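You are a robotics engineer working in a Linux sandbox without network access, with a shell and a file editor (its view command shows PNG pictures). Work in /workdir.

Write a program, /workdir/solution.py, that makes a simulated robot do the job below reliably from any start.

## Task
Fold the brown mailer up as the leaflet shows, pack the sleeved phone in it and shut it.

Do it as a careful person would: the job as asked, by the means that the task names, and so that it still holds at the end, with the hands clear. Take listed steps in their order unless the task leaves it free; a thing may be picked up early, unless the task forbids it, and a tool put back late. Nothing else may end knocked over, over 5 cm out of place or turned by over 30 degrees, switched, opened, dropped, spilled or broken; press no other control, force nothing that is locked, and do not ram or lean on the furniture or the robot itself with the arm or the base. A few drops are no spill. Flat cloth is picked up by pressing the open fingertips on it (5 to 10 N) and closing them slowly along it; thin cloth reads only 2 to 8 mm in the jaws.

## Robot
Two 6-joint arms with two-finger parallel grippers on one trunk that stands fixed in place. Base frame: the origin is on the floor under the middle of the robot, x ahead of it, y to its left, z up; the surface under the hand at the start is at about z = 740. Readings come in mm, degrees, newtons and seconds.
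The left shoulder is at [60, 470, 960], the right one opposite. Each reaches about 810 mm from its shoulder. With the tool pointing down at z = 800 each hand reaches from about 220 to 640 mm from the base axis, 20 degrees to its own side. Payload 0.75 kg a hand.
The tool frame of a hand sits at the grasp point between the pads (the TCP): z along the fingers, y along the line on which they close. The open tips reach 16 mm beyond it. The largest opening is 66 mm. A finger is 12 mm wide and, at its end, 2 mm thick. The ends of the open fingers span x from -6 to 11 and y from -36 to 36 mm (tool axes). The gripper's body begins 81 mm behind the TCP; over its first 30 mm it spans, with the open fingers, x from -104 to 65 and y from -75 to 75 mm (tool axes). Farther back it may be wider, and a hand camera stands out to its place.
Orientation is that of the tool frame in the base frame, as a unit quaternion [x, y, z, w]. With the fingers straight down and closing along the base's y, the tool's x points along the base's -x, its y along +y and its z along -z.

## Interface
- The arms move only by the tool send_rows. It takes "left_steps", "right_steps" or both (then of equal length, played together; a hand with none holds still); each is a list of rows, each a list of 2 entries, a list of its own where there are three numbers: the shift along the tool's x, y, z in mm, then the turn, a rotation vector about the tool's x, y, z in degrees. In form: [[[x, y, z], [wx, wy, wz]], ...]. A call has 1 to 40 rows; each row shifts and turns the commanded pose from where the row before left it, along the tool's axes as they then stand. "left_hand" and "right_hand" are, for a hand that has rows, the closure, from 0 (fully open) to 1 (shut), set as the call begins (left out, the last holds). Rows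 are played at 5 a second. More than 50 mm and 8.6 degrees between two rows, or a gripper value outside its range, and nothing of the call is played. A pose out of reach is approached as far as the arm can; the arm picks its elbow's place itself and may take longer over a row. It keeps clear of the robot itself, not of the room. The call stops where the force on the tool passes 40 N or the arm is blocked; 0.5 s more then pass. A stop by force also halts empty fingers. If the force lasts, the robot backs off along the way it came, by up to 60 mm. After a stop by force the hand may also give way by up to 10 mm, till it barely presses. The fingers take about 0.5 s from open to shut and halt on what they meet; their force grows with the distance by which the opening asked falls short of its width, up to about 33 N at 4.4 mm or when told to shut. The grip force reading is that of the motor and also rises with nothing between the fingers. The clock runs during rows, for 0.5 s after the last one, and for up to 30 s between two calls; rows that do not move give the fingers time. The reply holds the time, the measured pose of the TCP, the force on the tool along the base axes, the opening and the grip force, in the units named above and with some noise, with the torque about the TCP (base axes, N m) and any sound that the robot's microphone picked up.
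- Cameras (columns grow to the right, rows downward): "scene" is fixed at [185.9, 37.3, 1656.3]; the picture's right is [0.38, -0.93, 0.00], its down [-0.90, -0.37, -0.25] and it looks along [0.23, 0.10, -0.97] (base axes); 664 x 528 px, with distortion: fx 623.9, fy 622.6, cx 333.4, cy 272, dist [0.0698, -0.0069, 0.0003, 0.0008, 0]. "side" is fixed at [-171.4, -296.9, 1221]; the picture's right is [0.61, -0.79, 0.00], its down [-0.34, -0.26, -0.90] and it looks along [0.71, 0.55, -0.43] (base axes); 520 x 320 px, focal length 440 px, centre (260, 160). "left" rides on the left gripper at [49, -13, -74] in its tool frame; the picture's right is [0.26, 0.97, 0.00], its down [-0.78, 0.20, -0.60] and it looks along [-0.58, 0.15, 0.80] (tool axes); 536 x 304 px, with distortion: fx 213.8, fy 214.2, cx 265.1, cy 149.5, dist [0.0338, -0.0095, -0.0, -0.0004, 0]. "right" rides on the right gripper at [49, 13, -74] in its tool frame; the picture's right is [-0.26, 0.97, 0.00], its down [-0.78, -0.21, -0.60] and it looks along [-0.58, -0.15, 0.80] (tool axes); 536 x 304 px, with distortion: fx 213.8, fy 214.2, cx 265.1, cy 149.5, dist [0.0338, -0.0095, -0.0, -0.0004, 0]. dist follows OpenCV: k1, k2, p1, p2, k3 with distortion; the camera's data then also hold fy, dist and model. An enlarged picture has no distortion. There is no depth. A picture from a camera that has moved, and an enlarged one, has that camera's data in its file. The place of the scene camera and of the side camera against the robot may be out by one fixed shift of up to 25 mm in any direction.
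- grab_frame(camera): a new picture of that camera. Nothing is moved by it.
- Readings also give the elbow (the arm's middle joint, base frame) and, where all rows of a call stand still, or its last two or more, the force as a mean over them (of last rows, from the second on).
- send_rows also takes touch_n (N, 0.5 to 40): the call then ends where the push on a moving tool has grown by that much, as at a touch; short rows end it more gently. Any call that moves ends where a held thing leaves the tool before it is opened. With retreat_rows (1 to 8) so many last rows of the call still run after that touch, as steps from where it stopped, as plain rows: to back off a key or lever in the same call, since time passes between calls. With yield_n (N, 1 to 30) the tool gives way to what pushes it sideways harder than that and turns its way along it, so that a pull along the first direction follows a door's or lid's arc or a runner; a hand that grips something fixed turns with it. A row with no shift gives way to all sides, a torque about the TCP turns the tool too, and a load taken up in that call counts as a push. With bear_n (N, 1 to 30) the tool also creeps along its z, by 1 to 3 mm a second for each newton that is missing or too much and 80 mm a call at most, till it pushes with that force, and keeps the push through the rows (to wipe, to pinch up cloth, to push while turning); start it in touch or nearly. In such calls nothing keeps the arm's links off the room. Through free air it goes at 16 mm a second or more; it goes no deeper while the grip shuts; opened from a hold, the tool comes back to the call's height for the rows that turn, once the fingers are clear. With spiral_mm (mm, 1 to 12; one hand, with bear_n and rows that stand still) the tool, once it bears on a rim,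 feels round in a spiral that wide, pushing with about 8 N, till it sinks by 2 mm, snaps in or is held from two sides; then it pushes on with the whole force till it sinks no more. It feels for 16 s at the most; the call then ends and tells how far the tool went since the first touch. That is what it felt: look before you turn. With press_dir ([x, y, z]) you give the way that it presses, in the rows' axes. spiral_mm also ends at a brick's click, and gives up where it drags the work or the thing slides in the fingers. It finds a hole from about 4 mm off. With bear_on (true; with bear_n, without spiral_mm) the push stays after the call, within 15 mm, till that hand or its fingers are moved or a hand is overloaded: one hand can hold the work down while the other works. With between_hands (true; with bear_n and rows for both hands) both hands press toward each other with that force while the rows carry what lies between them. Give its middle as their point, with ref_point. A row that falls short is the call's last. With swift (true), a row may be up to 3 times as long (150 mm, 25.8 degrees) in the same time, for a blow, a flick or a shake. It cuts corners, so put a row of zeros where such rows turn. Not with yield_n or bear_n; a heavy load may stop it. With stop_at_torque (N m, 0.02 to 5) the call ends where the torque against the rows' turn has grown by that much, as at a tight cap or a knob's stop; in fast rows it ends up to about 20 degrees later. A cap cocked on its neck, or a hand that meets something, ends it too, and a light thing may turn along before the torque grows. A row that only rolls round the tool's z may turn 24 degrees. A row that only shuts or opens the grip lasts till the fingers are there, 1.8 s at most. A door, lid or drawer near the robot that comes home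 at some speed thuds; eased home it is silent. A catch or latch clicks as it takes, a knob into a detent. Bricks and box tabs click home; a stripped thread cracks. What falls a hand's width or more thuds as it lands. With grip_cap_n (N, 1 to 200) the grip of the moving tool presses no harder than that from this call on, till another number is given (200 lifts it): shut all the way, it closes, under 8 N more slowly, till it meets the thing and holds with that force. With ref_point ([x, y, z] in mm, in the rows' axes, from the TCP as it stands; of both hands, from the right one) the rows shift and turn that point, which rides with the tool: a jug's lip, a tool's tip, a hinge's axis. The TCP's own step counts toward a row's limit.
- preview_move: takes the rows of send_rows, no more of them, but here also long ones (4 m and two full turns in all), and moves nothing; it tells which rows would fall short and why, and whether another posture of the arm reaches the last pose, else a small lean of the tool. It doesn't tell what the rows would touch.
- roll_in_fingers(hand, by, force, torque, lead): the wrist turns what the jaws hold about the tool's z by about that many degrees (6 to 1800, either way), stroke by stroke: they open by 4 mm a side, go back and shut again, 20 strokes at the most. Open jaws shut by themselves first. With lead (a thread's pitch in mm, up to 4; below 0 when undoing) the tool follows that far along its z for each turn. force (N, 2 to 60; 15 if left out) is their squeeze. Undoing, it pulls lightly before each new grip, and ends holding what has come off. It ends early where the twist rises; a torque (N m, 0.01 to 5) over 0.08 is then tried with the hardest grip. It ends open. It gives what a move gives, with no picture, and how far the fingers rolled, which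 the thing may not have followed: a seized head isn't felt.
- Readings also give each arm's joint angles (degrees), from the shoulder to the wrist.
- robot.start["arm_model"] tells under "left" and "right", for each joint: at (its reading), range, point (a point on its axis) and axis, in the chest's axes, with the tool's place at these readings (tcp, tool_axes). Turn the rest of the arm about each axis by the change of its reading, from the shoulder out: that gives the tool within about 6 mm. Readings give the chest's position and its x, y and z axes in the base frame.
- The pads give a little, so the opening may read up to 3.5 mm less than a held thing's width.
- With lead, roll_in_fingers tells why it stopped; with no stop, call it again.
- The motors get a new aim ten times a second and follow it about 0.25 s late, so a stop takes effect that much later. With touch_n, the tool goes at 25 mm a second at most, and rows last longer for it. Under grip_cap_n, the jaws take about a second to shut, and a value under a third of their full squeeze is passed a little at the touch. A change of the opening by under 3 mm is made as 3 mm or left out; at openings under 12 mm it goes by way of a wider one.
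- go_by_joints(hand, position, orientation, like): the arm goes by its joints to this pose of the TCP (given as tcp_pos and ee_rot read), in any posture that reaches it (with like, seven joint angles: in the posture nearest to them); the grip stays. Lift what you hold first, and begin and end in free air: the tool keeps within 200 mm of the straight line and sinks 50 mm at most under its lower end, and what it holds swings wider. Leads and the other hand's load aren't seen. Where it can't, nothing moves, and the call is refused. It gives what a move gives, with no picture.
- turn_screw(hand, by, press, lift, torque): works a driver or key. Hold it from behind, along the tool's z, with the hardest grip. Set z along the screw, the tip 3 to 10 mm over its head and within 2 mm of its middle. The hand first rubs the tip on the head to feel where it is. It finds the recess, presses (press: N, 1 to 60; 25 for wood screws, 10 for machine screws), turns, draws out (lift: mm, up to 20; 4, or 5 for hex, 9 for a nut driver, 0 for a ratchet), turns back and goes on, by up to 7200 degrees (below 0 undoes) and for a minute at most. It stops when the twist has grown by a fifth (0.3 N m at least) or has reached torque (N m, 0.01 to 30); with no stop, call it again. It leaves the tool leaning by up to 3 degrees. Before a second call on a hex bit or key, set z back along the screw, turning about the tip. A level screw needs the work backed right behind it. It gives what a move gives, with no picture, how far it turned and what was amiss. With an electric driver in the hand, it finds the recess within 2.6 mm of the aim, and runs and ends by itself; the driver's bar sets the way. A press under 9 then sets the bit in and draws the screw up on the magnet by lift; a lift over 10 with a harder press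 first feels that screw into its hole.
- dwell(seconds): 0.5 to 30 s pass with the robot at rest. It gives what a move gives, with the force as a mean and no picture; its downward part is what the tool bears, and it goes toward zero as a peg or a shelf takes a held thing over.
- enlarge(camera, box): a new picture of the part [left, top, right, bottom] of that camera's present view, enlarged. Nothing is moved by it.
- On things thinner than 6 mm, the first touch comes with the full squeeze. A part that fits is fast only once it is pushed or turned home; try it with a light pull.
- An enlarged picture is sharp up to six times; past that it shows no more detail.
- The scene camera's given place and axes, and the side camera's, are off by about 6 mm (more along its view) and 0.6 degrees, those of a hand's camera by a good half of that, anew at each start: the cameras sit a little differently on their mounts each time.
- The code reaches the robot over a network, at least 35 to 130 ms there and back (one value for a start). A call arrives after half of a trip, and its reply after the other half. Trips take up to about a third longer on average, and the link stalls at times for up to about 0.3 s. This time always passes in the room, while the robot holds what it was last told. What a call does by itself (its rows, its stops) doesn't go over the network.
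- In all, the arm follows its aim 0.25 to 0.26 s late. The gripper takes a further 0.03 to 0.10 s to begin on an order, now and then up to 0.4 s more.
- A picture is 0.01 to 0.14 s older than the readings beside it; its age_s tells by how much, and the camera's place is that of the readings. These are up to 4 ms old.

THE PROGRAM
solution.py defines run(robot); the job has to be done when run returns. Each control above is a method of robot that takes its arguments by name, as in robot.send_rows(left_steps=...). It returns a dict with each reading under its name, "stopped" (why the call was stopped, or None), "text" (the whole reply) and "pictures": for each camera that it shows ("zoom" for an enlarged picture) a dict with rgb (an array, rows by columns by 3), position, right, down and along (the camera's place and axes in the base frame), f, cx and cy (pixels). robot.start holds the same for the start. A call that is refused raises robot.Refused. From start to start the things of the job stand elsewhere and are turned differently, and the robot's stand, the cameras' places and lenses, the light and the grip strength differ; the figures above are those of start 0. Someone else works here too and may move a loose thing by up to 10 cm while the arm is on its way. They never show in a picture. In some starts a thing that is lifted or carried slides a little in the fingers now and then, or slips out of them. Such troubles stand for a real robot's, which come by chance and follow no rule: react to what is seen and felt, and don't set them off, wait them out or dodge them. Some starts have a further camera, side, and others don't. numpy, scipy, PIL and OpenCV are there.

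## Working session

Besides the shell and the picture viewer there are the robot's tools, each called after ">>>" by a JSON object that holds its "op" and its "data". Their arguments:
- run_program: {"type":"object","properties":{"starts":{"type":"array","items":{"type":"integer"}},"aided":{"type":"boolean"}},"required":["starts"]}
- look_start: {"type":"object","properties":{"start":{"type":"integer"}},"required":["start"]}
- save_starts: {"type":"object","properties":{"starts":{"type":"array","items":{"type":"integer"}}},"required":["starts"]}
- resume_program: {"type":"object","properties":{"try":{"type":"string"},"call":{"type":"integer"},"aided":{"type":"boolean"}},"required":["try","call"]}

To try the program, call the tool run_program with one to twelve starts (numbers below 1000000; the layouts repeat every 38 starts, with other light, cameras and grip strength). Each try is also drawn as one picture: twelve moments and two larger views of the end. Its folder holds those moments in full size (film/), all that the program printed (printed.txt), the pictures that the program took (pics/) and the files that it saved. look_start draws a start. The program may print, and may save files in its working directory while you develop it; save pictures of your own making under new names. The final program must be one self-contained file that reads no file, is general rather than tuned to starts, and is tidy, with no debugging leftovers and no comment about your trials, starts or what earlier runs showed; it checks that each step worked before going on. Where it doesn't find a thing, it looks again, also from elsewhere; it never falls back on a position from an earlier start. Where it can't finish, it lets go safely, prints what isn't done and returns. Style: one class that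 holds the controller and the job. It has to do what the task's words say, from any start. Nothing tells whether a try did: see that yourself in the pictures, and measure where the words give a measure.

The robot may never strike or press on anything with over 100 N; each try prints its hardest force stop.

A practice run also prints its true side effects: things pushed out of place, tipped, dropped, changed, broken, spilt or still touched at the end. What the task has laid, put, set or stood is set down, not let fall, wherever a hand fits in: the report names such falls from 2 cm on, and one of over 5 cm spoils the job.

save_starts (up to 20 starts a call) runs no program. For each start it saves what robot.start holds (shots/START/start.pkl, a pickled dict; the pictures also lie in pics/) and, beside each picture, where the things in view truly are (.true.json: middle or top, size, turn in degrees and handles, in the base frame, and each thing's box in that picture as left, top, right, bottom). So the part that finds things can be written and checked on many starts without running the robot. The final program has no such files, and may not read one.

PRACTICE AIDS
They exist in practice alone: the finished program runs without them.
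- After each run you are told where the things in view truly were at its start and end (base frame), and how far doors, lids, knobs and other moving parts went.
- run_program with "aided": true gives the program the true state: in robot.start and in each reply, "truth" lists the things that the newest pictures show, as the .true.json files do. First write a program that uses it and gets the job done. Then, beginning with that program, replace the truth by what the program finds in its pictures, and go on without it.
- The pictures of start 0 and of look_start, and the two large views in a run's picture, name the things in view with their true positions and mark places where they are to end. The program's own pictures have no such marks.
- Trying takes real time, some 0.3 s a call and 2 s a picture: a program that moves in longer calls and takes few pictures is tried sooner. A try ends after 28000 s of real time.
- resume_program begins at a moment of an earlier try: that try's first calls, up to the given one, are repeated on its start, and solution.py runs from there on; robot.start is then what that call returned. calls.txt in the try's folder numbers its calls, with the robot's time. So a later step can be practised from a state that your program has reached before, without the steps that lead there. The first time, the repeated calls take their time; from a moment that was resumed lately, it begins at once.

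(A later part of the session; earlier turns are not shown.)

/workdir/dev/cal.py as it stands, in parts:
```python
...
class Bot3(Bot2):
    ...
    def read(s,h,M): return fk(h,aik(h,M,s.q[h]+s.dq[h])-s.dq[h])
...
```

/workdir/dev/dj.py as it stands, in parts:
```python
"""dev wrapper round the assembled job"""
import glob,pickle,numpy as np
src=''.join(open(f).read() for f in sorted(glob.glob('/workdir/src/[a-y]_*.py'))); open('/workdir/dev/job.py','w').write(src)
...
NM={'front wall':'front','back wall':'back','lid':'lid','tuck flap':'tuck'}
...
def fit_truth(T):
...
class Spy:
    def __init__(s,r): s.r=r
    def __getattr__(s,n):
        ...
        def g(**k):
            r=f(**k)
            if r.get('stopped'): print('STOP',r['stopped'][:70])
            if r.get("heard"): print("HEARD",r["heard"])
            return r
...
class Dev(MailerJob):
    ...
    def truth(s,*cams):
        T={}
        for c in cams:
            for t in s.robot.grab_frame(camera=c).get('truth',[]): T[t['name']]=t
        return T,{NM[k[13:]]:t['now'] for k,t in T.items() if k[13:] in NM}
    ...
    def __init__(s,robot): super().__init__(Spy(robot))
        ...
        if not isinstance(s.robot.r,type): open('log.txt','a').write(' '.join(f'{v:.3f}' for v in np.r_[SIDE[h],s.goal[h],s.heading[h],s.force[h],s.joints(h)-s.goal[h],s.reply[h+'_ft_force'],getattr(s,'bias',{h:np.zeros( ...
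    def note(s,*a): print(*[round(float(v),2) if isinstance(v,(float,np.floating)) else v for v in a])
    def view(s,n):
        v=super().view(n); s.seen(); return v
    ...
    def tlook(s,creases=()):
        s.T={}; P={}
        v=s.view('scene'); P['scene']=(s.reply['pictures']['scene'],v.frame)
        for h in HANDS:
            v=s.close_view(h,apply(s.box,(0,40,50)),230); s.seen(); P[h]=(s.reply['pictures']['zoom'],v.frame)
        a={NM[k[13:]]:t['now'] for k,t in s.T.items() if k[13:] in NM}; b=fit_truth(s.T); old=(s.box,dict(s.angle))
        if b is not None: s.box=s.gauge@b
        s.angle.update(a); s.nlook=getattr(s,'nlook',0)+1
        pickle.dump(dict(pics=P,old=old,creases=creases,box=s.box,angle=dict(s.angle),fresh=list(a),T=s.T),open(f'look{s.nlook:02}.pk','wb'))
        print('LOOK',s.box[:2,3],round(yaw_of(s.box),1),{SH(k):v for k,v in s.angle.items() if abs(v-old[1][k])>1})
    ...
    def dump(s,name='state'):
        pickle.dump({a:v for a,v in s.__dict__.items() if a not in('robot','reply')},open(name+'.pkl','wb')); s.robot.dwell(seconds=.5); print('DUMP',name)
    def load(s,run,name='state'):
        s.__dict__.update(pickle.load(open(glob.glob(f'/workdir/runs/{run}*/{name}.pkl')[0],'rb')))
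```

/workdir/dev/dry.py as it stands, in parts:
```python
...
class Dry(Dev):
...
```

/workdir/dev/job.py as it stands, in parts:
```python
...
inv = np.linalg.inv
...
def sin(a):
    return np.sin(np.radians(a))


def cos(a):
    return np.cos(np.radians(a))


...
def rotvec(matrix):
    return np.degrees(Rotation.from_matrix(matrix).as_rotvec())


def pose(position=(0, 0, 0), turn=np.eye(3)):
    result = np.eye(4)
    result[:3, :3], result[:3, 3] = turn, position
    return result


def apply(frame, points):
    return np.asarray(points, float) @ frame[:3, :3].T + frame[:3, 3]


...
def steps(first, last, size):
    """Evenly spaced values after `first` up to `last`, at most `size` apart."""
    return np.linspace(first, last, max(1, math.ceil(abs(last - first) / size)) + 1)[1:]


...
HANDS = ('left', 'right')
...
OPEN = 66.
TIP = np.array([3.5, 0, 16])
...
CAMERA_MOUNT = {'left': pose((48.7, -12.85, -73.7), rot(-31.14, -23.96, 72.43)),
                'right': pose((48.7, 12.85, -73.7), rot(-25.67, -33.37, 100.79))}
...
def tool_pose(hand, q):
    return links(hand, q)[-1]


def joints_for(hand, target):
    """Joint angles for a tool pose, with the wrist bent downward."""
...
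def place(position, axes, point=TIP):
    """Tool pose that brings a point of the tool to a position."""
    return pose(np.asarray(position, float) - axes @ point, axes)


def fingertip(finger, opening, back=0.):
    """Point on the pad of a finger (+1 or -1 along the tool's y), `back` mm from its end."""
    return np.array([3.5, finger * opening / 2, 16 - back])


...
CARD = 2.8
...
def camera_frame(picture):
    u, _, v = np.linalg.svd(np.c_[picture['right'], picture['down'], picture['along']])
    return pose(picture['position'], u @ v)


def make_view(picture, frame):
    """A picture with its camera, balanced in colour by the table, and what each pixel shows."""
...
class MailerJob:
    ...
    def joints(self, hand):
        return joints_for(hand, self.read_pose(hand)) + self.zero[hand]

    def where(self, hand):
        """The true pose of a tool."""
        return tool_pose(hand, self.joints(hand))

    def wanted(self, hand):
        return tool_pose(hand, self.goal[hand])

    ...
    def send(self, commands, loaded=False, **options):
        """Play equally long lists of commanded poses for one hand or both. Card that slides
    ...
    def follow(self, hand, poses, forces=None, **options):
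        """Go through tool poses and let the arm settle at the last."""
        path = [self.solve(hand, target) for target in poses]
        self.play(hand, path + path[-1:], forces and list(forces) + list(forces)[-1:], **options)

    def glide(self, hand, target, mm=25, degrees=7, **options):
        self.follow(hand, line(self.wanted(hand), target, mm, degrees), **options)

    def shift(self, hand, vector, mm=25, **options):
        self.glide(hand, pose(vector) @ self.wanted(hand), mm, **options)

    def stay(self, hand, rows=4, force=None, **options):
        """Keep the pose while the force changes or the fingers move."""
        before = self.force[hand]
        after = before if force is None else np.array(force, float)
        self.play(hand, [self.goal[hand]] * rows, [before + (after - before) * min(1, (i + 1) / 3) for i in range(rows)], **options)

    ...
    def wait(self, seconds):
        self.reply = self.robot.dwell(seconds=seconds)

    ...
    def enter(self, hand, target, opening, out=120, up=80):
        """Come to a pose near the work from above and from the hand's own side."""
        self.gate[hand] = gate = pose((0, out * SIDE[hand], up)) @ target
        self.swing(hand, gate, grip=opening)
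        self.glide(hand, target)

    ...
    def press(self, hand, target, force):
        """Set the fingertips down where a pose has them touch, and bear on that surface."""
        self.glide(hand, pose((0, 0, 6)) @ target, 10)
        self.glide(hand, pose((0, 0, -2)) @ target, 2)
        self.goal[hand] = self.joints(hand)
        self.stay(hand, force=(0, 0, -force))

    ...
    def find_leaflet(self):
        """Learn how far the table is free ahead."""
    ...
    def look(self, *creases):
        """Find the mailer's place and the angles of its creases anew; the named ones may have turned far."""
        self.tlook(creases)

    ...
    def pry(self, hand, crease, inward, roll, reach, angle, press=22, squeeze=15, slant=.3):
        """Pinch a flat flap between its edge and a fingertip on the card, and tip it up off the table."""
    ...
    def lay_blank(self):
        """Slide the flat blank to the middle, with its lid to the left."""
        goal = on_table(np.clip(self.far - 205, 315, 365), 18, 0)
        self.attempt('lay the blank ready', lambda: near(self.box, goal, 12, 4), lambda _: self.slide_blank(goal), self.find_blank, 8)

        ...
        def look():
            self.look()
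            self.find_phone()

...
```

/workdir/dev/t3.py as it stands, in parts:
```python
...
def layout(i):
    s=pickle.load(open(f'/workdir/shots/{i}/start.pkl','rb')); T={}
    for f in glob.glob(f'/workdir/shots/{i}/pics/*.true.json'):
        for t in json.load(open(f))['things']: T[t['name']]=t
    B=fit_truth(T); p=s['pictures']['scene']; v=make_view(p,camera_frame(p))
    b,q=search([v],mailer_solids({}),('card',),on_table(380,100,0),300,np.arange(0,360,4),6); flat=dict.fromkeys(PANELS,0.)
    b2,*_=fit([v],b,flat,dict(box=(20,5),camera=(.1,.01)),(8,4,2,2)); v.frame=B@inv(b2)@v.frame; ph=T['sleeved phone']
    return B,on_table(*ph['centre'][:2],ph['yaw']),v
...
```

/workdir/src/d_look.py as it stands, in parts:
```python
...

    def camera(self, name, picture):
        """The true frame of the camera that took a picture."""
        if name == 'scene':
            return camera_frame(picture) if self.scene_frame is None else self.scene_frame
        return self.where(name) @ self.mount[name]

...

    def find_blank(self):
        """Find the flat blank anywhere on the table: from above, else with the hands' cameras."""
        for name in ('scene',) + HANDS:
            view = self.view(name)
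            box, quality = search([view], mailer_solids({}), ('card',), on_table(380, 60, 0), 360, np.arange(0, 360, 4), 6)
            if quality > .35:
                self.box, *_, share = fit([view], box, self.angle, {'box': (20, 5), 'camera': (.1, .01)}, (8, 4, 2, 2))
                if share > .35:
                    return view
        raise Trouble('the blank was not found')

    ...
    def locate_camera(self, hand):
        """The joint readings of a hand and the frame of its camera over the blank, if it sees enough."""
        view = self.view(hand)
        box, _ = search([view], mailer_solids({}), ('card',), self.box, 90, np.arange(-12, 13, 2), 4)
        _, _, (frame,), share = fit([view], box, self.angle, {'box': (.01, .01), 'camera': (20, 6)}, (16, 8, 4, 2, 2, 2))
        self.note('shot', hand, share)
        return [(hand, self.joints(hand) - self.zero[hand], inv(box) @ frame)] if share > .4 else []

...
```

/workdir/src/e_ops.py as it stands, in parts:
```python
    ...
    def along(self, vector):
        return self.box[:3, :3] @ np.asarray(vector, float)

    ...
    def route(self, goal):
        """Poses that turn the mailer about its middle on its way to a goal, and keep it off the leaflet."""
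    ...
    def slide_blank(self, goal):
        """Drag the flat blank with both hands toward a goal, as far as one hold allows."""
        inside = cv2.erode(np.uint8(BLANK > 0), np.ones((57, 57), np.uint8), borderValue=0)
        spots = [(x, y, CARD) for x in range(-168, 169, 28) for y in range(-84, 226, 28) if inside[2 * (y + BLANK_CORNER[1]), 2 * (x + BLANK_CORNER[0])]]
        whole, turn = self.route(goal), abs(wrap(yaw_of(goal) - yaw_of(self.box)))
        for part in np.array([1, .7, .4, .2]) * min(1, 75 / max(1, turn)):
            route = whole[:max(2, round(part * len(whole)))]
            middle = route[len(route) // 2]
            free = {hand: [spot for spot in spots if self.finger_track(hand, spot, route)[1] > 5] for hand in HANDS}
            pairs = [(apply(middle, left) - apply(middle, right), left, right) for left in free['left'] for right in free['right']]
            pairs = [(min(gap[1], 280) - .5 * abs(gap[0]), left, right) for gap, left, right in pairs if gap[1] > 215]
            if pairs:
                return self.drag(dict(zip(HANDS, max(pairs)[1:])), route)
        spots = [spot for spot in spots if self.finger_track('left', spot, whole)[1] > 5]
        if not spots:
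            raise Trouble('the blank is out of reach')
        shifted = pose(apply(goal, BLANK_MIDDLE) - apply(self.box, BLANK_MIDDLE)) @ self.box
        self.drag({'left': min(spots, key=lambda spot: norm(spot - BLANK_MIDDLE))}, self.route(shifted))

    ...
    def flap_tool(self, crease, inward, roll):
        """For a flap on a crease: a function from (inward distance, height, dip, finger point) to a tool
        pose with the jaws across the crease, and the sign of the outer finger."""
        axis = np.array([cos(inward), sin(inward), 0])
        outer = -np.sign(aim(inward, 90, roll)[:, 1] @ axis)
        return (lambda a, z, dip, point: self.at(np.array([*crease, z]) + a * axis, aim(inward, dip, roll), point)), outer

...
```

```bash
cd /workdir/dev; cat > t4.py <<'E'
from t3 import *
for i in (14,6,15,36):
    B,tr,v=layout(i); j=Dry(B); j.every=1; j.view=lambda n:v; j.note=lambda *a:0; j.find_leaflet(); j.find_blank=lambda:v; j.dbg=lambda *a:0
    drag=j.drag; send=j.send
    def d2(spots,route,*a): print(i,{h:(apply(route[0],s)[:2],apply(route[-1],s)[:2]) for h,s in spots.items()}); drag(spots,route,*a); j.box=route[-1]
    def s2(c,**k):
        if j.worst and j.worst['hands'][0]<25: print('   ',list(c),j.worst['hands'],j.wanted('left')[:3,3],j.wanted('right')[:3,3])
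        j.worst={}; send(c,**k)
    j.drag=d2; j.send=s2; j.lay_blank()
E
python3 t4.py
```

```text
14 {'left': (array([341.5, 391.3]), array([365., 214.])), 'right': (array([351.5, 106. ]), array([309., -66.]))}
    ['left', 'right'] (np.float64(3.7366058455962006), 'r:') [366.8 215.1 757. ] [310.1 -70.2 756.6]
6 {'left': (array([496.8, 358.8]), array([303. , 183.9])), 'right': (array([335.5, 123.1]), array([486.6, -34.8]))}
    ['left', 'right'] (np.float64(1.7065656706977097), 'l:') [304.4 187.6 756.7] [484.2 -38.  756.7]
6 {'left': (array([491.1, 284.4]), array([337., 242.])), 'right': (array([381.6,  13.3]), array([421., -38.]))}
15 {'left': (array([287.4, 277.4]), array([446.5, 206.4])), 'right': (array([425.6,  52.3]), array([275.8,   4.8]))}
15 {'left': (array([314.3, 252.3]), array([455.5, 140.8])), 'right': (array([452.9,   2.6]), array([250.9, -58.4]))}
    ['left', 'right'] (np.float64(0.8522898390522795), 'l:') [456.6 140.2 757.1] [252.8 -62.4 756.6]
15 {'left': (array([255. , 244.5]), array([371., 242.])), 'right': (array([351.9, -59.7]), array([287., -66.]))}
36 {'left': (array([444.6, 368. ]), array([464.6, 314. ])), 'right': (array([334.4, 143.1]), array([330. , 102.8]))}
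36 {'left': (array([335. , 366.9]), array([449., 158.])), 'right': (array([330. , 102.8]), array([309., -66.]))}
    ['left', 'right'] (np.float64(2.576426367285755), 'l:') [450.6 158.5 757.1] [310.  -70.7 756.4]
```

```bash
cd /workdir; sed -i 's/if gap\[1\] > 215\]/if gap[1] > 200]/' src/e_ops.py
```

```text
(no output)
```

>>> {"op": "run_program", "data": {"starts": [40], "aided": true}}

```text
start 40: the program crashed; ended at 10 s after 6 calls; force stops 0; side effects: none; picture: runs/054_start40/film.png
truly, at the start (base frame, mm): brown mailer middle [366.0, 69.0, 741.0], turned -28.0 degrees; sleeved phone middle [344.0, -152.0, 756.0], turned -124.0 degrees; brown mailer inside top [367.0, 72.0, 743.0], turned -28.0 degrees; blue parts tray middle [344.0, -152.0, 745.0], turned -124.0 degrees; brown mailer right front ear middle [430.0, -51.0, 741.0], turned to -0.0 degrees (shut 90.0, open 0.0); brown mailer front wall middle [330.0, 1.0, 741.0], turned to 0.0 degrees (shut 90.0, open 0.0); brown mailer right outer wall middle [468.0, 14.0, 741.0], turned to 0.0 degrees (shut 90.0, open 0.0); brown mailer right wall top middle [491.0, 2.0, 741.0], turned to 0.0 degrees (shut 90.0, open 0.0); brown mailer right inner wall middle [513.0, -10.0, 741.0], turned to 0.0 degrees (shut 90.0, open 0.0); brown mailer left lid wing middle [351.0, 250.0, 741.0], turned to 0.0 degrees (shut 90.0, open 0.0); brown mailer left back ear middle [301.0, 188.0, 741.0], turned to 0.0 degrees (shut 90.0, open 0.0); brown mailer lid middle [436.0, 203.0, 741.0], turned to -0.0 degrees (shut 90.0, open 0.0); brown mailer back wall middle [401.0, 136.0, 741.0], turned to -0.0 degrees (shut 90.0, open 0.0); brown mailer tuck flap middle [470.0, 265.0, 741.0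], turned to -0.0 degrees (shut 90.0, open 0.0); brown mailer left outer wall middle [263.0, 123.0, 741.0], turned to 0.0 degrees (shut 90.0, open 0.0); brown mailer left wall top middle [240.0, 135.0, 741.0], turned to 0.0 degrees (shut 90.0, open 0.0)
truly, at the end (base frame, mm): brown mailer middle [366.0, 69.0, 741.0], turned -28.0 degrees; sleeved phone middle [344.0, -152.0, 756.0], turned -124.0 degrees; brown mailer inside top [367.0, 72.0, 743.0], turned -28.0 degrees; brown mailer back wall middle [401.0, 136.0, 741.0], turned to -0.0 degrees (shut 90.0, open 0.0); brown mailer left outer wall middle [263.0, 123.0, 741.0], turned to 0.0 degrees (shut 90.0, open 0.0); brown mailer front wall middle [330.0, 1.0, 741.0], turned to 0.0 degrees (shut 90.0, open 0.0); brown mailer left back ear middle [301.0, 188.0, 741.0], turned to 0.0 degrees (shut 90.0, open 0.0); brown mailer left wall top middle [240.0, 135.0, 741.0], turned to 0.0 degrees (shut 90.0, open 0.0); brown mailer lid middle [436.0, 203.0, 741.0], turned to -0.0 degrees (shut 90.0, open 0.0); brown mailer left front ear middle [230.0, 55.0, 741.0], turned to -0.0 degrees (shut 90.0, open 0.0); brown mailer right outer wall middle [468.0, 14.0, 741.0], turned to 0.0 degrees (shut 90.0, open 0.0); brown mailer right back ear middle [501.0, 82.0, 741.0], turned to 0.0 degrees (shut 90.0, open 0.0); brown mailer left inner wall middle [218.0, 147.0, 741.0], turned to 0.0 degrees (shut 90.0, open 0.0); brown mailer left lid wing middle [351.0, 250.0, 741.0], turned to 0.0 degrees (shut 90.0, open 0.0); brown mailer right wall top middle [491.0, 2.0, 741.0], turned to 0.0 degrees (shut 90.0, open 0.0); brown mailer right front ear middle [430.0, -51.0, 741.0], turned to -0.0 degrees (shut 90.0, open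 0.0)
truly, parts that move: brown mailer right front ear turns from 90 (shut) to 0 (open) degrees: -0 at the start, -0 to -0 on the way, -0 at the end; brown mailer front wall turns from 90 (shut) to 0 (open) degrees: 0 at the start, 0 to 0 on the way, 0 at the end; brown mailer right outer wall turns from 90 (shut) to 0 (open) degrees: 0 at the start, 0 to 0 on the way, 0 at the end; brown mailer right wall top turns from 90 (shut) to 0 (open) degrees: 0 at the start, 0 to 0 on the way, 0 at the end; brown mailer right inner wall turns from 90 (shut) to 0 (open) degrees: 0 at the start, 0 to 0 on the way, 0 at the end; brown mailer left lid wing turns from 90 (shut) to 0 (open) degrees: 0 at the start, 0 to 0 on the way, 0 at the end; brown mailer left back ear turns from 90 (shut) to 0 (open) degrees: 0 at the start, 0 to 0 on the way, 0 at the end; brown mailer lid turns from 90 (shut) to 0 (open) degrees: -0 at the start, -0 to -0 on the way, -0 at the end
Traceback (most recent call last):
  File "solution.py", line 4, in run
    j=Dev(robot); j.quiet=True; j.run()
                                ~~~~~^^
  File "/workdir/dev/job.py", line 1371, in run
    stage()
    ~~~~~^^
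  File "/workdir/dev/job.py", line 1361, in prepare
    self.survey()
    ~~~~~~~~~~~^^
  File "/workdir/dev/job.py", line 720, in survey
    shots += self.locate_camera(hand)
             ~~~~~~~~~~~~~~~~~~^^^^^^
  File "/workdir/dev/job.py", line 731, in locate_camera
    view = self.view(hand)
  File "/workdir/dev/dj.py", line 49, in view
    v=super().view(n); s.seen(); return v
  File "/workdir/dev/job.py", line 681, in view
    return make_view(picture, self.camera(name, picture))
                              ~~~~~~~~~~~^^^^^^^^^^^^^^^
  File "/workdir/dev/job.py", line 676, in camera
    return self.where(name) @ self.mount[name]
           ~~~~~~~~~~^^^^^^
  File "/workdir/dev/job.py", line 511, in where
    return tool_pose(hand, self.joints(hand))
                           ~~~~~~~~~~~^^^^^^
  File "/workdir/dev/job.py", line 507, in joints
    return joints_for(hand, self.read_pose(hand)) + self.zero[hand]
                            ~~~~~~~~~~~~~~^^^^^^
  File "/workdir/dev/job.py", line 504, in read_pose
    return pose(self.reply[hand + '_tcp_pos'], Rotation.from_quat(self.reply[hand + '_ee_rot']).as_matrix())
                ~~~~~~~~~~^^^^^^^^^^^^^^^^^^^
KeyError: 'left_tcp_pos'
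```

```bash
cd /workdir; python3 - <<'E'
import sys; sys.path.insert(0,'dev')
from dj import *
D=[]
for i in range(38):
    s=pickle.load(open(f'shots/{i}/start.pkl','rb'))
    for h in HANDS:
        M=inv(CAMERA_MOUNT[h])@inv(pose(s[h+'_tcp_pos'],Rotation.from_quat(s[h+'_ee_rot']).as_matrix()))@camera_frame(s['pictures'][h]); D.append(np.r_[M[:3,3],rotvec(M[:3,:3]),s['pictures'][h]['f']])
print(np.min(D,0).round(2).tolist(),np.max(D,0).round(2).tolist())
p='src/d_look.py'; s=open(p).read()
a=s.index('    def camera('); b=s.index('    def find_blank')
s=s[:a]+'''    def take(self, name, reply, key):
        """A view from a picture of a camera, with the camera where it truly is."""
        picture = reply['pictures'][key]
        view = make_view(picture, camera_frame(picture))
        if name in HANDS:
            view.readings = joints_for(name, view.frame @ inv(CAMERA_MOUNT[name]))
            view.frame = tool_pose(name, view.readings + self.zero[name]) @ self.mount[name]
        elif self.scene_frame is not None:
            view.frame = self.scene_frame
        return view

    def view(self, name):
        return self.take(name, self.robot.grab_frame(camera=name), name)

    def close_view(self, hand, point, half_width):
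        """An enlarged view of the surroundings of a point."""
        picture = self.robot.start['pictures'][hand]
        x, y, depth = apply(inv(self.where(hand) @ self.mount[hand]), point)
        size = np.array(picture['rgb'].shape[1::-1])
        half = np.minimum(picture['f'] * half_width / depth * np.array([1, .8]), size / 2)
        middle = np.clip(np.array([picture['cx'], picture['cy']]) + picture['f'] * np.array([x, y]) / depth, half, size - half)
        return self.take(hand, self.robot.enlarge(camera=hand, box=np.r_[middle - half, middle + half].astype(int).tolist()), 'zoom')

'''+s[b:]
s=s.replace("self.joints(hand) - self.zero[hand], inv(box) @ frame","view.readings, inv(box) @ frame")
open(p,'w').write(s)
p='dev/dj.py'; s=open(p).read()
a=s.index('    def view(s,n)'); b=s.index('        a={NM[k[13:]]')
s=s[:a]+'''    def take(s,n,r,k):
        v=super().take(n,r,k); s.__dict__.setdefault('T',{}).update({t['name']:t for t in r.get('truth',[])}); s.__dict__.setdefault('P',{})[n]=(r['pictures'][k],v.frame); return v
    def tlook(s,creases=()):
        s.T={}; P=s.P={}; s.view('scene')
        for h in HANDS: s.close_view(h,apply(s.box,(0,40,50)),230)
'''+s[b:]
s=s.replace("not in('robot','reply')","not in('robot','reply','P')")
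open(p,'w').write(s)
E
```

```text
[-1.02, -1.06, -0.76, -0.18, -0.18, -0.13, 213.8] [0.96, 1.25, 1.16, 0.15, 0.18, 0.16, 213.8]
```

>>> {"op": "run_program", "data": {"starts": [40], "aided": true}}

```text
start 40: the program ran to its end; ended at 300 s after 177 calls; force stops 0; side effects: rb tray was pushed out of place; picture: runs/055_start40/film.png
truly, at the start (base frame, mm): brown mailer middle [366.0, 69.0, 741.0], turned -28.0 degrees; sleeved phone middle [344.0, -152.0, 756.0], turned -124.0 degrees; brown mailer inside top [367.0, 72.0, 743.0], turned -28.0 degrees; blue parts tray middle [344.0, -152.0, 745.0], turned -124.0 degrees; brown mailer right front ear middle [430.0, -51.0, 741.0], turned to -0.0 degrees (shut 90.0, open 0.0); brown mailer front wall middle [330.0, 1.0, 741.0], turned to 0.0 degrees (shut 90.0, open 0.0); brown mailer right outer wall middle [468.0, 14.0, 741.0], turned to 0.0 degrees (shut 90.0, open 0.0); brown mailer right wall top middle [491.0, 2.0, 741.0], turned to 0.0 degrees (shut 90.0, open 0.0); brown mailer right inner wall middle [513.0, -10.0, 741.0], turned to 0.0 degrees (shut 90.0, open 0.0); brown mailer left lid wing middle [351.0, 250.0, 741.0], turned to 0.0 degrees (shut 90.0, open 0.0); brown mailer left back ear middle [301.0, 188.0, 741.0], turned to 0.0 degrees (shut 90.0, open 0.0); brown mailer lid middle [436.0, 203.0, 741.0], turned to -0.0 degrees (shut 90.0, open 0.0); brown mailer back wall middle [401.0, 136.0, 741.0], turned to -0.0 degrees (shut 90.0, open 0.0); brown mailer tuck flap middle [470.0, 265.0, 741.0], turned to -0.0 degrees (shut 90.0, open 0.0); brown mailer left outer wall middle [263.0, 123.0, 741.0], turned to 0.0 degrees (shut 90.0, open 0.0); brown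 mailer left wall top middle [240.0, 135.0, 741.0], turned to 0.0 degrees (shut 90.0, open 0.0)
truly, at the end (base frame, mm): brown mailer middle [360.0, 21.0, 742.0], turned -4.0 degrees; sleeved phone middle [359.0, -333.0, 756.0], turned -125.0 degrees; brown mailer inside top [360.0, 25.0, 743.0], turned -4.0 degrees; blue parts tray middle [360.0, -332.0, 745.0], turned -125.0 degrees; brown mailer left lid wing middle [272.0, 181.0, 742.0], turned to 0.1 degrees (shut 90.0, open 0.0); brown mailer tuck flap middle [375.0, 243.0, 741.0], turned to -0.0 degrees (shut 90.0, open 0.0); brown mailer lid middle [370.0, 172.0, 741.0], turned to 0.0 degrees (shut 90.0, open 0.0); brown mailer left back ear middle [252.0, 104.0, 742.0], turned to 0.0 degrees (shut 90.0, open 0.0); brown mailer back wall middle [365.0, 98.0, 742.0], turned to -0.0 degrees (shut 90.0, open 0.0); brown mailer left front ear middle [242.0, -46.0, 743.0], turned to 0.1 degrees (shut 90.0, open 0.0); brown mailer right lid wing middle [468.0, 168.0, 742.0], turned to 0.1 degrees (shut 90.0, open 0.0); brown mailer front wall middle [355.0, -55.0, 743.0], turned to 4.9 degrees (shut 90.0, open 0.0); brown mailer left wall top middle [218.0, 31.0, 742.0], turned to 0.0 degrees (shut 90.0, open 0.0); brown mailer left inner wall middle [193.0, 32.0, 742.0], turned to 0.0 degrees (shut 90.0, open 0.0); brown mailer left outer wall middle [244.0, 29.0, 742.0], turned to 0.7 degrees (shut 90.0, open 0.0); brown mailer right back ear middle [478.0, 89.0, 742.0], turned to 0.3 degrees (shut 90.0, open 0.0)
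truly, parts that move: brown mailer right front ear turns from 90 (shut) to 0 (open) degrees: -0 at the start, -0 to 0.1 on the way, 0.1 at the end; brown mailer front wall turns from 90 (shut) to 0 (open) degrees: 0 at the start, -0.3 to 22.5 on the way, 4.9 at the end; brown mailer right outer wall turns from 90 (shut) to 0 (open) degrees: 0 at the start, 0 to 0.1 on the way, 0 at the end; brown mailer right wall top turns from 90 (shut) to 0 (open) degrees: 0 at the start, 0 to 0 on the way, -0 at the end; brown mailer right inner wall turns from 90 (shut) to 0 (open) degrees: 0 at the start, 0 to 0 on the way, -0 at the end; brown mailer left lid wing turns from 90 (shut) to 0 (open) degrees: 0 at the start, 0 to 0.1 on the way, 0.1 at the end; brown mailer left back ear turns from 90 (shut) to 0 (open) degrees: 0 at the start, 0 to 0 on the way, 0 at the end; brown mailer lid turns from 90 (shut) to 0 (open) degrees: -0 at the start, -0 to -0 on the way, 0 at the end
shot left 0.76
shot left 0.69
shot left 0.74
shot left 0.77
shot left 0.79
shot left 0.75
shot left 0.74
shot right 0.9
shot right 0.79
shot right 0.87
shot right 0.81
shot right 0.9
shot right 0.81
adjust 0.32 [-1.6 -0.1 -0.2  3.5  2.  -1.2 -0.4 -2.3 -1.   0.3  0.1  0.1  1.   0.1  0.1 -1.7 -1.  -1.5  2.7 -2.9 -5.  -0.2 -0.1 -0.1  0.1 26.4  1.2]
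GAUGE [-1.6  1.6] 0.42
tray [ 344. -150.] 54.0 0.78
STEP slide the tray aside 0
phone [ 344. -150.] 54.0 0.71
tray [ 362. -330.] 54.0 0.8
STEP lay the blank ready 0
shot left 0.6
shot left 0.58
shot left 0.58
shot left 0.51
shot left 0.51
shot left 0.59
shot left 0.5
shot right 0.66
shot right 0.64
shot right 0.72
shot right 0.63
shot right 0.7
shot right 0.65
adjust 0.35 [-1.6  0.  -0.3  3.5  2.  -1.1 -0.7 -1.9 -1.4  0.3  0.2  0.2  1.   0.1  0.1 -1.8 -1.  -1.6  2.6 -2.7 -4.9 -0.2 -0.  -0.1  0.4 26.3  1.3 -0.2 -0.4  0. ]
GAUGE [-1.1  1.3] 0.58
DUMP prepare
STEP lift the front wall 0
LOOK [359.9  24.2] -3.4 {}
STEP lift the front wall 1
lift the front wall: a joint of the right arm would pass its range
LOOK [358.7  20.3] -3.2 {}
STEP lift the front wall 2
lift the front wall: a joint of the right arm would pass its range
LOOK [358.7  22.3] -3.2 {'front': 4.9}
The job is not done: could not lift the front wall
```

```bash
cd /workdir; grep -n dwell runs/055*/calls.txt; python3 - <<'E'
p='/workdir/dev/dj.py'; s=open(p).read()
s=s.replace("""    def note(s,*a): print(""","""    def note(s,*a):
        if a[0]!='shot' or a[2]<.45: print(""")
s=s.replace("s.robot.dwell(seconds=.5); print('DUMP',name)","s.robot.dwell(seconds=.5); print('DUMP',name,s.robot.n)")
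s=s.replace("def __init__(s,r): s.r=r","def __init__(s,r): s.r=r; s.n=0").replace("            r=f(**k)\n","            s.n+=1; r=f(**k)\n")
s=s.replace("if a not in('robot','reply','P')},open","if a not in('robot','reply','P')}|{'ncall':s.robot.n+1},open")
s+="        s.robot.n=s.__dict__.get('ncall',0)\n"
open(p,'w').write(s)
E
cat > solution.py <<'E'
import sys; sys.path.insert(0,'/workdir/dev')
from dj import *
def run(robot):
    j=Dev(robot); j.load('055','prepare')
    j.pry('right', (-45, -54), 90, 90, 45, 36); j.look()
    j.pry('left', (0, 203.5), -90, -90, 39, 37); j.look()
E
```

```text
130:130 198.2 s dwell
139:139 231.2 s dwell
```

>>> {"op": "resume_program", "data": {"try": "055_start40", "call": 130, "aided": true}}

```text
start 40: the program crashed; ended at 243 s after 17 calls; force stops 0; side effects: rb tray was pushed out of place; picture: runs/056_start40/film.png
truly, at the start (base frame, mm): brown mailer middle [366.0, 69.0, 741.0], turned -28.0 degrees; sleeved phone middle [344.0, -152.0, 756.0], turned -124.0 degrees; brown mailer inside top [367.0, 72.0, 743.0], turned -28.0 degrees; blue parts tray middle [344.0, -152.0, 745.0], turned -124.0 degrees; brown mailer right front ear middle [430.0, -51.0, 741.0], turned to -0.0 degrees (shut 90.0, open 0.0); brown mailer front wall middle [330.0, 1.0, 741.0], turned to 0.0 degrees (shut 90.0, open 0.0); brown mailer right outer wall middle [468.0, 14.0, 741.0], turned to 0.0 degrees (shut 90.0, open 0.0); brown mailer right wall top middle [491.0, 2.0, 741.0], turned to 0.0 degrees (shut 90.0, open 0.0); brown mailer right inner wall middle [513.0, -10.0, 741.0], turned to 0.0 degrees (shut 90.0, open 0.0); brown mailer left lid wing middle [351.0, 250.0, 741.0], turned to 0.0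 degrees (shut 90.0, open 0.0); brown mailer left back ear middle [301.0, 188.0, 741.0], turned to 0.0 degrees (shut 90.0, open 0.0); brown mailer lid middle [436.0, 203.0, 741.0], turned to -0.0 degrees (shut 90.0, open 0.0); brown mailer back wall middle [401.0, 136.0, 741.0], turned to -0.0 degrees (shut 90.0, open 0.0); brown mailer tuck flap middle [470.0, 265.0, 741.0], turned to -0.0 degrees (shut 90.0, open 0.0); brown mailer left outer wall middle [263.0, 123.0, 741.0], turned to 0.0 degrees (shut 90.0, open 0.0); brown mailer left wall top middle [240.0, 135.0, 741.0], turned to 0.0 degrees (shut 90.0, open 0.0)
truly, at the end (base frame, mm): brown mailer middle [360.0, 22.0, 742.0], turned -4.0 degrees; sleeved phone middle [359.0, -333.0, 756.0], turned -125.0 degrees; brown mailer inside top [361.0, 26.0, 743.0], turned -4.0 degrees; brown mailer left lid wing middle [273.0, 181.0, 742.0], turned to 0.1 degrees (shut 90.0, open 0.0); blue parts tray middle [360.0, -332.0, 745.0], turned -125.0 degrees; brown mailer tuck flap middle [375.0, 244.0, 742.0], turned to -0.0 degrees (shut 90.0, open 0.0); brown mailer lid middle [370.0, 173.0, 742.0], turned to 0.0 degrees (shut 90.0, open 0.0); brown mailer left back ear middle [253.0, 104.0, 742.0], turned to 0.0 degrees (shut 90.0, open 0.0); brown mailer back wall middle [366.0, 98.0, 742.0], turned to 0.0 degrees (shut 90.0, open 0.0); brown mailer left front ear middle [243.0, -46.0, 742.0], turned to 0.1 degrees (shut 90.0, open 0.0); brown mailer right lid wing middle [468.0, 168.0, 742.0], turned to 0.1 degrees (shut 90.0, open 0.0); brown mailer left wall top middle [219.0, 31.0, 742.0], turned to 0.0 degrees (shut 90.0, open 0.0); brown mailer left outer wall middle [245.0, 30.0, 742.0], turned to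 0.2 degrees (shut 90.0, open 0.0); brown mailer left inner wall middle [194.0, 33.0, 742.0], turned to 0.0 degrees (shut 90.0, open 0.0); brown mailer front wall middle [355.0, -54.0, 742.0], turned to 0.4 degrees (shut 90.0, open 0.0); brown mailer right back ear middle [478.0, 89.0, 742.0], turned to 0.3 degrees (shut 90.0, open 0.0)
truly, parts that move: brown mailer right front ear turns from 90 (shut) to 0 (open) degrees: -0 at the start, -0 to 0.1 on the way, 0.1 at the end; brown mailer front wall turns from 90 (shut) to 0 (open) degrees: 0 at the start, -0.3 to 0.4 on the way, 0.4 at the end; brown mailer right outer wall turns from 90 (shut) to 0 (open) degrees: 0 at the start, 0 to 0.2 on the way, 0.2 at the end; brown mailer right wall top turns from 90 (shut) to 0 (open) degrees: 0 at the start, 0 to 0 on the way, -0 at the end; brown mailer right inner wall turns from 90 (shut) to 0 (open) degrees: 0 at the start, 0 to 0 on the way, -0 at the end; brown mailer left lid wing turns from 90 (shut) to 0 (open) degrees: 0 at the start, 0 to 0.1 on the way, 0.1 at the end; brown mailer left back ear turns from 90 (shut) to 0 (open) degrees: 0 at the start, 0 to 0 on the way, 0 at the end; brown mailer lid turns from 90 (shut) to 0 (open) degrees: -0 at the start, -0 to -0 on the way, 0 at the end
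Traceback (most recent call last):
  File "solution.py", line 5, in run
    j.pry('right', (-45, -54), 90, 90, 45, 36); j.look()
                                                ~~~~~~^^
  File "/workdir/dev/job.py", line 798, in look
    self.tlook(creases)
    ~~~~~~~~~~^^^^^^^^^
  File "/workdir/dev/dj.py", line 53, in tlook
    for h in HANDS: s.close_view(h,apply(s.box,(0,40,50)),230)
                    ~~~~~~~~~~~~^^^^^^^^^^^^^^^^^^^^^^^^^^^^^^
  File "/workdir/dev/job.py", line 688, in close_view
    picture = self.robot.start['pictures'][hand]
              ~~~~~~~~~~~~~~~~~~~~~~~~~~~~^^^^^^
KeyError: 'left'
```

```bash
cd /workdir; cat runs/056*/printed.txt | head -8 | cut -c1-250; cat runs/056*/log.txt | awk '{print $17,$18,$19,$20,$21,$22, "|", $14,$15,$16,"|",$23,$24,$25}'; for f in runs/036*/printed.txt; do head -8 $f | cut -c1-230; done
```

```text
Traceback (most recent call last):
  File "solution.py", line 5, in run
    j.pry('right', (-45, -54), 90, 90, 45, 36); j.look()
                                                ~~~~~~^^
-0.121 -0.066 -0.054 -0.136 -0.009 -0.183 | 0.000 0.000 0.000 | -3.500 -5.100 -0.700
-0.176 0.214 -0.134 0.045 0.107 -0.462 | 0.000 0.000 0.000 | -2.600 -6.700 1.700
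0.099 -0.106 0.356 -0.139 -0.193 -0.047 | 0.000 0.000 0.000 | 0.800 1.200 2.300
0.160 -0.350 0.327 -0.083 0.236 -0.025 | 0.000 0.000 0.000 | -3.100 -3.700 8.300
-0.018 -0.216 0.363 -0.243 -0.262 0.009 | 0.000 0.000 -22.000 | 8.600 10.900 29.300
0.035 -0.258 0.500 -0.116 -0.302 0.095 | 0.000 0.000 -22.000 | 3.600 3.700 25.700
0.193 -0.277 0.787 -0.036 -1.017 0.161 | 0.000 0.000 -22.000 | -0.400 2.000 19.400
0.112 -0.083 0.721 0.242 -1.009 0.053 | 0.000 0.000 -22.000 | -2.900 -6.000 20.800
0.184 -0.246 0.771 0.007 -0.686 0.180 | 0.000 0.000 -22.000 | 6.000 10.800 11.500
-0.033 -0.065 0.116 0.135 -0.112 -0.193 | 0.000 0.000 -2.000 | 4.000 7.700 -0.800
-0.108 -0.445 0.159 0.226 -0.239 -0.194 | 0.000 0.000 3.000 | -1.500 -0.900 -2.200
-0.045 0.171 -0.144 0.036 0.018 0.011 | 0.000 0.000 0.000 | 0.100 -0.400 -2.800
0.365 -0.142 0.084 -0.414 0.023 0.669 | 0.000 0.000 0.000 | 4.100 6.200 -0.700
-0.204 -0.707 -0.138 -0.569 0.220 0.294 | 0.000 0.000 0.000 | 4.300 1.900 1.600
pressed pt [-26.4 -46.4   3.4] err [ 0. -1. -0.] w 59.8 g 0.1 F [ 5.6 13.  24.4] oF [ 2.3 -1.2 -1.2] {} [345.0, 31.0, 742.0] -7.0 0
pinched pt [-27.1 -51.8   3.2] err [-0.7 -1.4 -0.2] w 49.8 g 15.6 F [ 3.1  4.1 23.3] oF [ 2.  -0.6 -1.1] {} [343.0, 27.0, 741.0] -7.0 0
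lifted pt [-27.1 -53.7   3.4] err [-0.7 -2.1 -0.1] w 47.5 g 15.6 F [-1.8 -4.6 19.2] oF [ 1.9 -1.4 -0.1] {'front': 8.1} [343.0, 27.0, 741.0] -7.0 0
lifted pt [-26.9 -53.9   3.5] err [-0.5 -2.2 -0.1] w 47.2 g 16.2 F [-2.1 -6.9 18.7] oF [ 1.9 -1.4 -0.4] {'front': 14.0} [343.0, 27.0, 741.0] -7.0 0
lifted pt [-26.9 -56.6   3.9] err [-0.6 -3.3 -0.1] w 43.9 g 14.9 F [-2.6 -8.6 21.6] oF [ 1.5 -1.6 -0.6] {'front': 19.9} [343.0, 27.0, 741.0] -7.0 0
lifted pt [-26.9 -57.7   3.9] err [-0.6 -3.8 -0.6] w 42.4 g 15.8 F [ -4.1 -12.2  21.3] oF [ 1.8 -1.1 -0.1] {'front': 24.9} [343.0, 27.0, 741.0] -7.0 0
held pt [-26.9 -57.5   3.9] err [-0.6 -3.5 -0.6] w 42.4 g 15.1 F [-2.  -9.2 22.1] oF [ 1.5 -0.9 -0.5] {} [344.0, 27.0, 741.0] -7.0 0
LOOK [345.8  36.7] -7.6 {'front': 10.5}
```

```bash
cd /workdir; python3 - <<'E'
p='/workdir/dev/dj.py'; s=open(p).read()
s+="""        s.quiet=False; s.robot.start=pickle.load(open('/workdir/shots/0/start.pkl','rb'))
        s.robot.start['pictures']['scene']=json.load(open(glob.glob(f'/workdir/runs/{run}*/pics/000_scene.json')[0])) if 'scene0' not in s.__dict__ else s.scene0
        s.scene0=s.robot.start['pictures']['scene']
    def snap(s,hand,name,box=(150,60,390,240)):
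        cv2.imwrite(name+'.png',s.robot.enlarge(camera=hand,box=list(box))['pictures']['zoom']['rgb'][...,::-1])
"""
s=s.replace("import glob,pickle","import glob,json,pickle")
open(p,'w').write(s)
E
cat > solution.py <<'E'
import sys; sys.path.insert(0,'/workdir/dev')
from dj import *
class J(Dev):
    def dbg(s,tag,hand=None,cams=None):
        super().dbg(tag,hand,cams)
        if tag in('pressed','pinched','held'): s.snap(hand,f's_{hand}_{tag}',(120,40,410,260)); M=inv(s.box)@s.where(hand); w=s.reply[hand+'_opening']; print('   tips',apply(M,fingertip(1,w)),apply(M,fingertip(-1,w)))
def run(robot):
    j=J(robot); j.load('055','prepare')
    j.pry('right', (-45, -54), 90, 90, 45, 36); j.look()
    j.pry('left', (0, 203.5), -90, -90, 39, 37); j.look()
E
```

```text
(no output)
```

>>> {"op": "resume_program", "data": {"try": "055_start40", "call": 130, "aided": true}}

```text
start 40: the program ran to its end; ended at 290 s after 54 calls; force stops 0; side effects: rb tray was pushed out of place; picture: runs/057_start40/film.png
truly, at the start (base frame, mm): brown mailer middle [366.0, 69.0, 741.0], turned -28.0 degrees; sleeved phone middle [344.0, -152.0, 756.0], turned -124.0 degrees; brown mailer inside top [367.0, 72.0, 743.0], turned -28.0 degrees; blue parts tray middle [344.0, -152.0, 745.0], turned -124.0 degrees; brown mailer right front ear middle [430.0, -51.0, 741.0], turned to -0.0 degrees (shut 90.0, open 0.0); brown mailer front wall middle [330.0, 1.0, 741.0], turned to 0.0 degrees (shut 90.0, open 0.0); brown mailer right outer wall middle [468.0, 14.0, 741.0], turned to 0.0 degrees (shut 90.0, open 0.0); brown mailer right wall top middle [491.0, 2.0, 741.0], turned to 0.0 degrees (shut 90.0, open 0.0); brown mailer right inner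 wall middle [513.0, -10.0, 741.0], turned to 0.0 degrees (shut 90.0, open 0.0); brown mailer left lid wing middle [351.0, 250.0, 741.0], turned to 0.0 degrees (shut 90.0, open 0.0); brown mailer left back ear middle [301.0, 188.0, 741.0], turned to 0.0 degrees (shut 90.0, open 0.0); brown mailer lid middle [436.0, 203.0, 741.0], turned to -0.0 degrees (shut 90.0, open 0.0); brown mailer back wall middle [401.0, 136.0, 741.0], turned to -0.0 degrees (shut 90.0, open 0.0); brown mailer tuck flap middle [470.0, 265.0, 741.0], turned to -0.0 degrees (shut 90.0, open 0.0); brown mailer left outer wall middle [263.0, 123.0, 741.0], turned to 0.0 degrees (shut 90.0, open 0.0); brown mailer left wall top middle [240.0, 135.0, 741.0], turned to 0.0 degrees (shut 90.0, open 0.0)
truly, at the end (base frame, mm): brown mailer middle [362.0, 21.0, 742.0], turned -4.0 degrees; sleeved phone middle [359.0, -333.0, 756.0], turned -125.0 degrees; brown mailer inside top [362.0, 25.0, 743.0], turned -4.0 degrees; blue parts tray middle [360.0, -332.0, 745.0], turned -125.0 degrees; brown mailer left lid wing middle [276.0, 181.0, 742.0], turned to 0.2 degrees (shut 90.0, open 0.0); brown mailer tuck flap middle [379.0, 243.0, 742.0], turned to 2.2 degrees (shut 90.0, open 0.0); brown mailer lid middle [374.0, 172.0, 742.0], turned to 0.1 degrees (shut 90.0, open 0.0); brown mailer left back ear middle [255.0, 104.0, 742.0], turned to 0.1 degrees (shut 90.0, open 0.0); brown mailer back wall middle [368.0, 97.0, 742.0], turned to -0.1 degrees (shut 90.0, open 0.0); brown mailer left front ear middle [243.0, -46.0, 742.0], turned to 0.1 degrees (shut 90.0, open 0.0); brown mailer right lid wing middle [471.0, 166.0, 742.0], turned to 0.2 degrees (shut 90.0, open 0.0); brown mailer front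 wall middle [356.0, -55.0, 742.0], turned to 2.3 degrees (shut 90.0, open 0.0); brown mailer left wall top middle [220.0, 32.0, 742.0], turned to 0.0 degrees (shut 90.0, open 0.0); brown mailer left inner wall middle [195.0, 34.0, 742.0], turned to 0.0 degrees (shut 90.0, open 0.0); brown mailer left outer wall middle [246.0, 30.0, 742.0], turned to 0.0 degrees (shut 90.0, open 0.0); brown mailer right back ear middle [480.0, 87.0, 742.0], turned to 0.6 degrees (shut 90.0, open 0.0)
truly, parts that move: brown mailer right front ear turns from 90 (shut) to 0 (open) degrees: -0 at the start, -0 to 0.1 on the way, 0.1 at the end; brown mailer front wall turns from 90 (shut) to 0 (open) degrees: 0 at the start, -0.3 to 17.5 on the way, 2.3 at the end; brown mailer right outer wall turns from 90 (shut) to 0 (open) degrees: 0 at the start, 0 to 0.4 on the way, 0 at the end; brown mailer right wall top turns from 90 (shut) to 0 (open) degrees: 0 at the start, 0 to 0 on the way, -0 at the end; brown mailer right inner wall turns from 90 (shut) to 0 (open) degrees: 0 at the start, 0 to 0 on the way, -0 at the end; brown mailer left lid wing turns from 90 (shut) to 0 (open) degrees: 0 at the start, 0 to 0.2 on the way, 0.2 at the end; brown mailer left back ear turns from 90 (shut) to 0 (open) degrees: 0 at the start, 0 to 0.1 on the way, 0.1 at the end; brown mailer lid turns from 90 (shut) to 0 (open) degrees: -0 at the start, -0 to 0.1 on the way, 0.1 at the end
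pressed pt [-46.4 -43.3   2.6] err [ 0.4 -1.1  0.2] w 62.0 g 0.0 F [ 7.  10.7 29.8] oF [-1.4 -0.1  1.3] {} [362.0, 24.0, 741.0] -4.0 0
   tips [-46.4 -43.3   2.6] [ -46.  -105.2   -0.4]
pinched pt [-46.9 -47.8   2.3] err [-0.1 -2.1  0. ] w 55.1 g 13.0 F [ 5.3  6.  27.9] oF [ 0.4  0.1 -0.1] {} [362.0, 21.0, 741.0] -4.0 0
   tips [-46.9 -47.8   2.3] [ -46.5 -102.8   -0.4]
lifted pt [-46.8 -47.8   2.5] err [ 0.1 -1.7  0.1] w 54.1 g 11.6 F [-2.6 -5.6 20.6] oF [-0.3  0.2  0.5] {'front': 17.5} [361.0, 21.0, 741.0] -4.0 0
lifted pt [-47.6 -51.9   2.8] err [-0.8  1.5 -3.5] w 37.6 g 0.0 F [-1.9 -4.7 20.8] oF [-1.2  0.6 -0.1] {'front': 2.3} [361.0, 17.0, 741.0] -4.0 0
held pt [-47.7 -52.1   2.7] err [-0.9  1.5 -3.6] w 37.3 g 0.1 F [-0.1 -0.9 20.6] oF [ 0.3 -0.1 -0.4] {} [360.0, 17.0, 741.0] -4.0 0
   tips [-47.7 -52.1   2.7] [-47.5 -85.5  19.3]
LOOK [360.2  23.6] -4.2 {'front': 2.3}
pressed pt [ -0.7 191.3   3.1] err [-0.4  0.8 -0.4] w 56.1 g 0.1 F [ 6.5 -3.7 27.8] oF [-1.5 -1.7  1.3] {} [361.0, 23.0, 742.0] -5.0 0
   tips [ -0.4 247.3   0.4] [ -0.7 191.3   3.1]
pinched pt [ -0.8 195.    3. ] err [-0.5  1.3 -0.4] w 49.5 g 14.3 F [ 4.2 -0.2 27.9] oF [-0.8 -0.8  0.6] {} [362.0, 26.0, 742.0] -4.0 0
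   tips [ -0.6 244.5   0.5] [ -0.8 195.    3. ]
lifted pt [ -0.8 195.2   3.2] err [-0.6  1.  -0.5] w 48.5 g 12.0 F [-3.9  2.9 20.9] oF [-0.9  0.5  0.2] {'tuck': 17.3} [362.0, 26.0, 742.0] -4.0 0
lifted pt [ -2.1 199.5   4.1] err [-1.9 -2.2 -3.4] w 31.7 g 0.2 F [-1.8 -0.1 18.6] oF [-1.  -0.3 -0.3] {'tuck': 2.2} [362.0, 30.0, 742.0] -4.0 0
held pt [ -2.1 199.5   3.9] err [-1.8 -2.4 -3.6] w 31.4 g 0.1 F [-2.2 -1.  20.8] oF [-0.7 -0.5 -0.2] {} [362.0, 30.0, 742.0] -4.0 0
   tips [ -2.  227.7  17.6] [ -2.1 199.5   3.9]
LOOK [360.7  22. ] -3.9 {'tuck': 2.2}
```

```bash
cd /workdir; python3 - <<'E'
import cv2,numpy as np
I=[cv2.imread(f'runs/057_start40/s_right_{t}.png') for t in('pressed','pinched')]; print(I[0].shape); cv2.imwrite('view/v.png',np.hstack(I))
E
cat > solution.py <<'E'
import sys; sys.path.insert(0,'/workdir/dev')
from dj import *
class J(Dev):
    def trial(s,hand,crease,inward,roll,reach,slant,press,squeeze,push,angle,gap=5,inset=13,size=1.5,name='front'):
        tool,outer=s.flap_tool(crease,inward,roll); opening=reach+gap+inset; way=s.along((cos(inward),sin(inward),0))
        s.contact[hand]=inner=fingertip(-outer,opening); level=-math.degrees(CARD/opening)-slant
        start=tool(inset,CARD,90+level,inner)
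        if s.gate[hand] is None: s.enter(hand,pose((0,0,30))@start,opening,out=60)
        else: s.glide(hand,pose((0,0,15))@start,grip=opening)
        s.press(hand,start,press); o=f'{slant} {press} {squeeze} {push}: '
        def rec():
            M=inv(s.box)@s.where(hand); w=s.reply[hand+'_opening']; a=apply(M,fingertip(-outer,w)); b=apply(M,fingertip(outer,w)); return f"[w {w} g {s.reply[hand+'_gripper_force']} in {a[1]:.1f} dz {a[2]-b[2]:.1f}] "
        o+=rec()
        s.stay(hand,7,force=push*way-(0,0,press),grip=reach-6,grip_cap_n=squeeze); o+=rec()
        width=s.reply[hand+'_opening']; pivot=apply(s.wanted(hand),fingertip(-outer,width))
        tilt=lambda a: place(pivot,tool(0,0,90+a,TIP)[:3,:3],fingertip(-outer,width))
        most=angle*reach/width+level
        s.follow(hand,[tilt(a) for a in steps(level,most,size)]); o+=rec()+str(s.truth(hand)[1].get(name))
        s.wait(3); o+=' '+str(s.truth(hand)[1].get(name)); print(o)
        s.follow(hand,[tilt(a) for a in steps(most,level+1,2)])
        s.goal[hand]=s.joints(hand); s.stay(hand,3,force=(0,0,-2)); s.stay(hand,3,force=(0,0,3),grip=min(OPEN,width+8),grip_cap_n=200); s.force[hand]=np.zeros(3); s.shift(hand,(0,0,15))
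        T,_=s.truth(hand); b=fit_truth(T); s.box=s.gauge@b
def run(robot):
    j=J(robot); j.load('055','prepare')
    for a in ((.3,22,15,0),(.3,22,15,0),(-.3,22,15,0),(.3,22,15,7),(-.3,22,15,7),(0,22,20,7),(0,22,25,7),(0,16,20,7),(0,22,30,10)):
        j.trial('right',(-45,-54),90,90,45,*a,12)
E
```

```text
(306, 536, 3)
```

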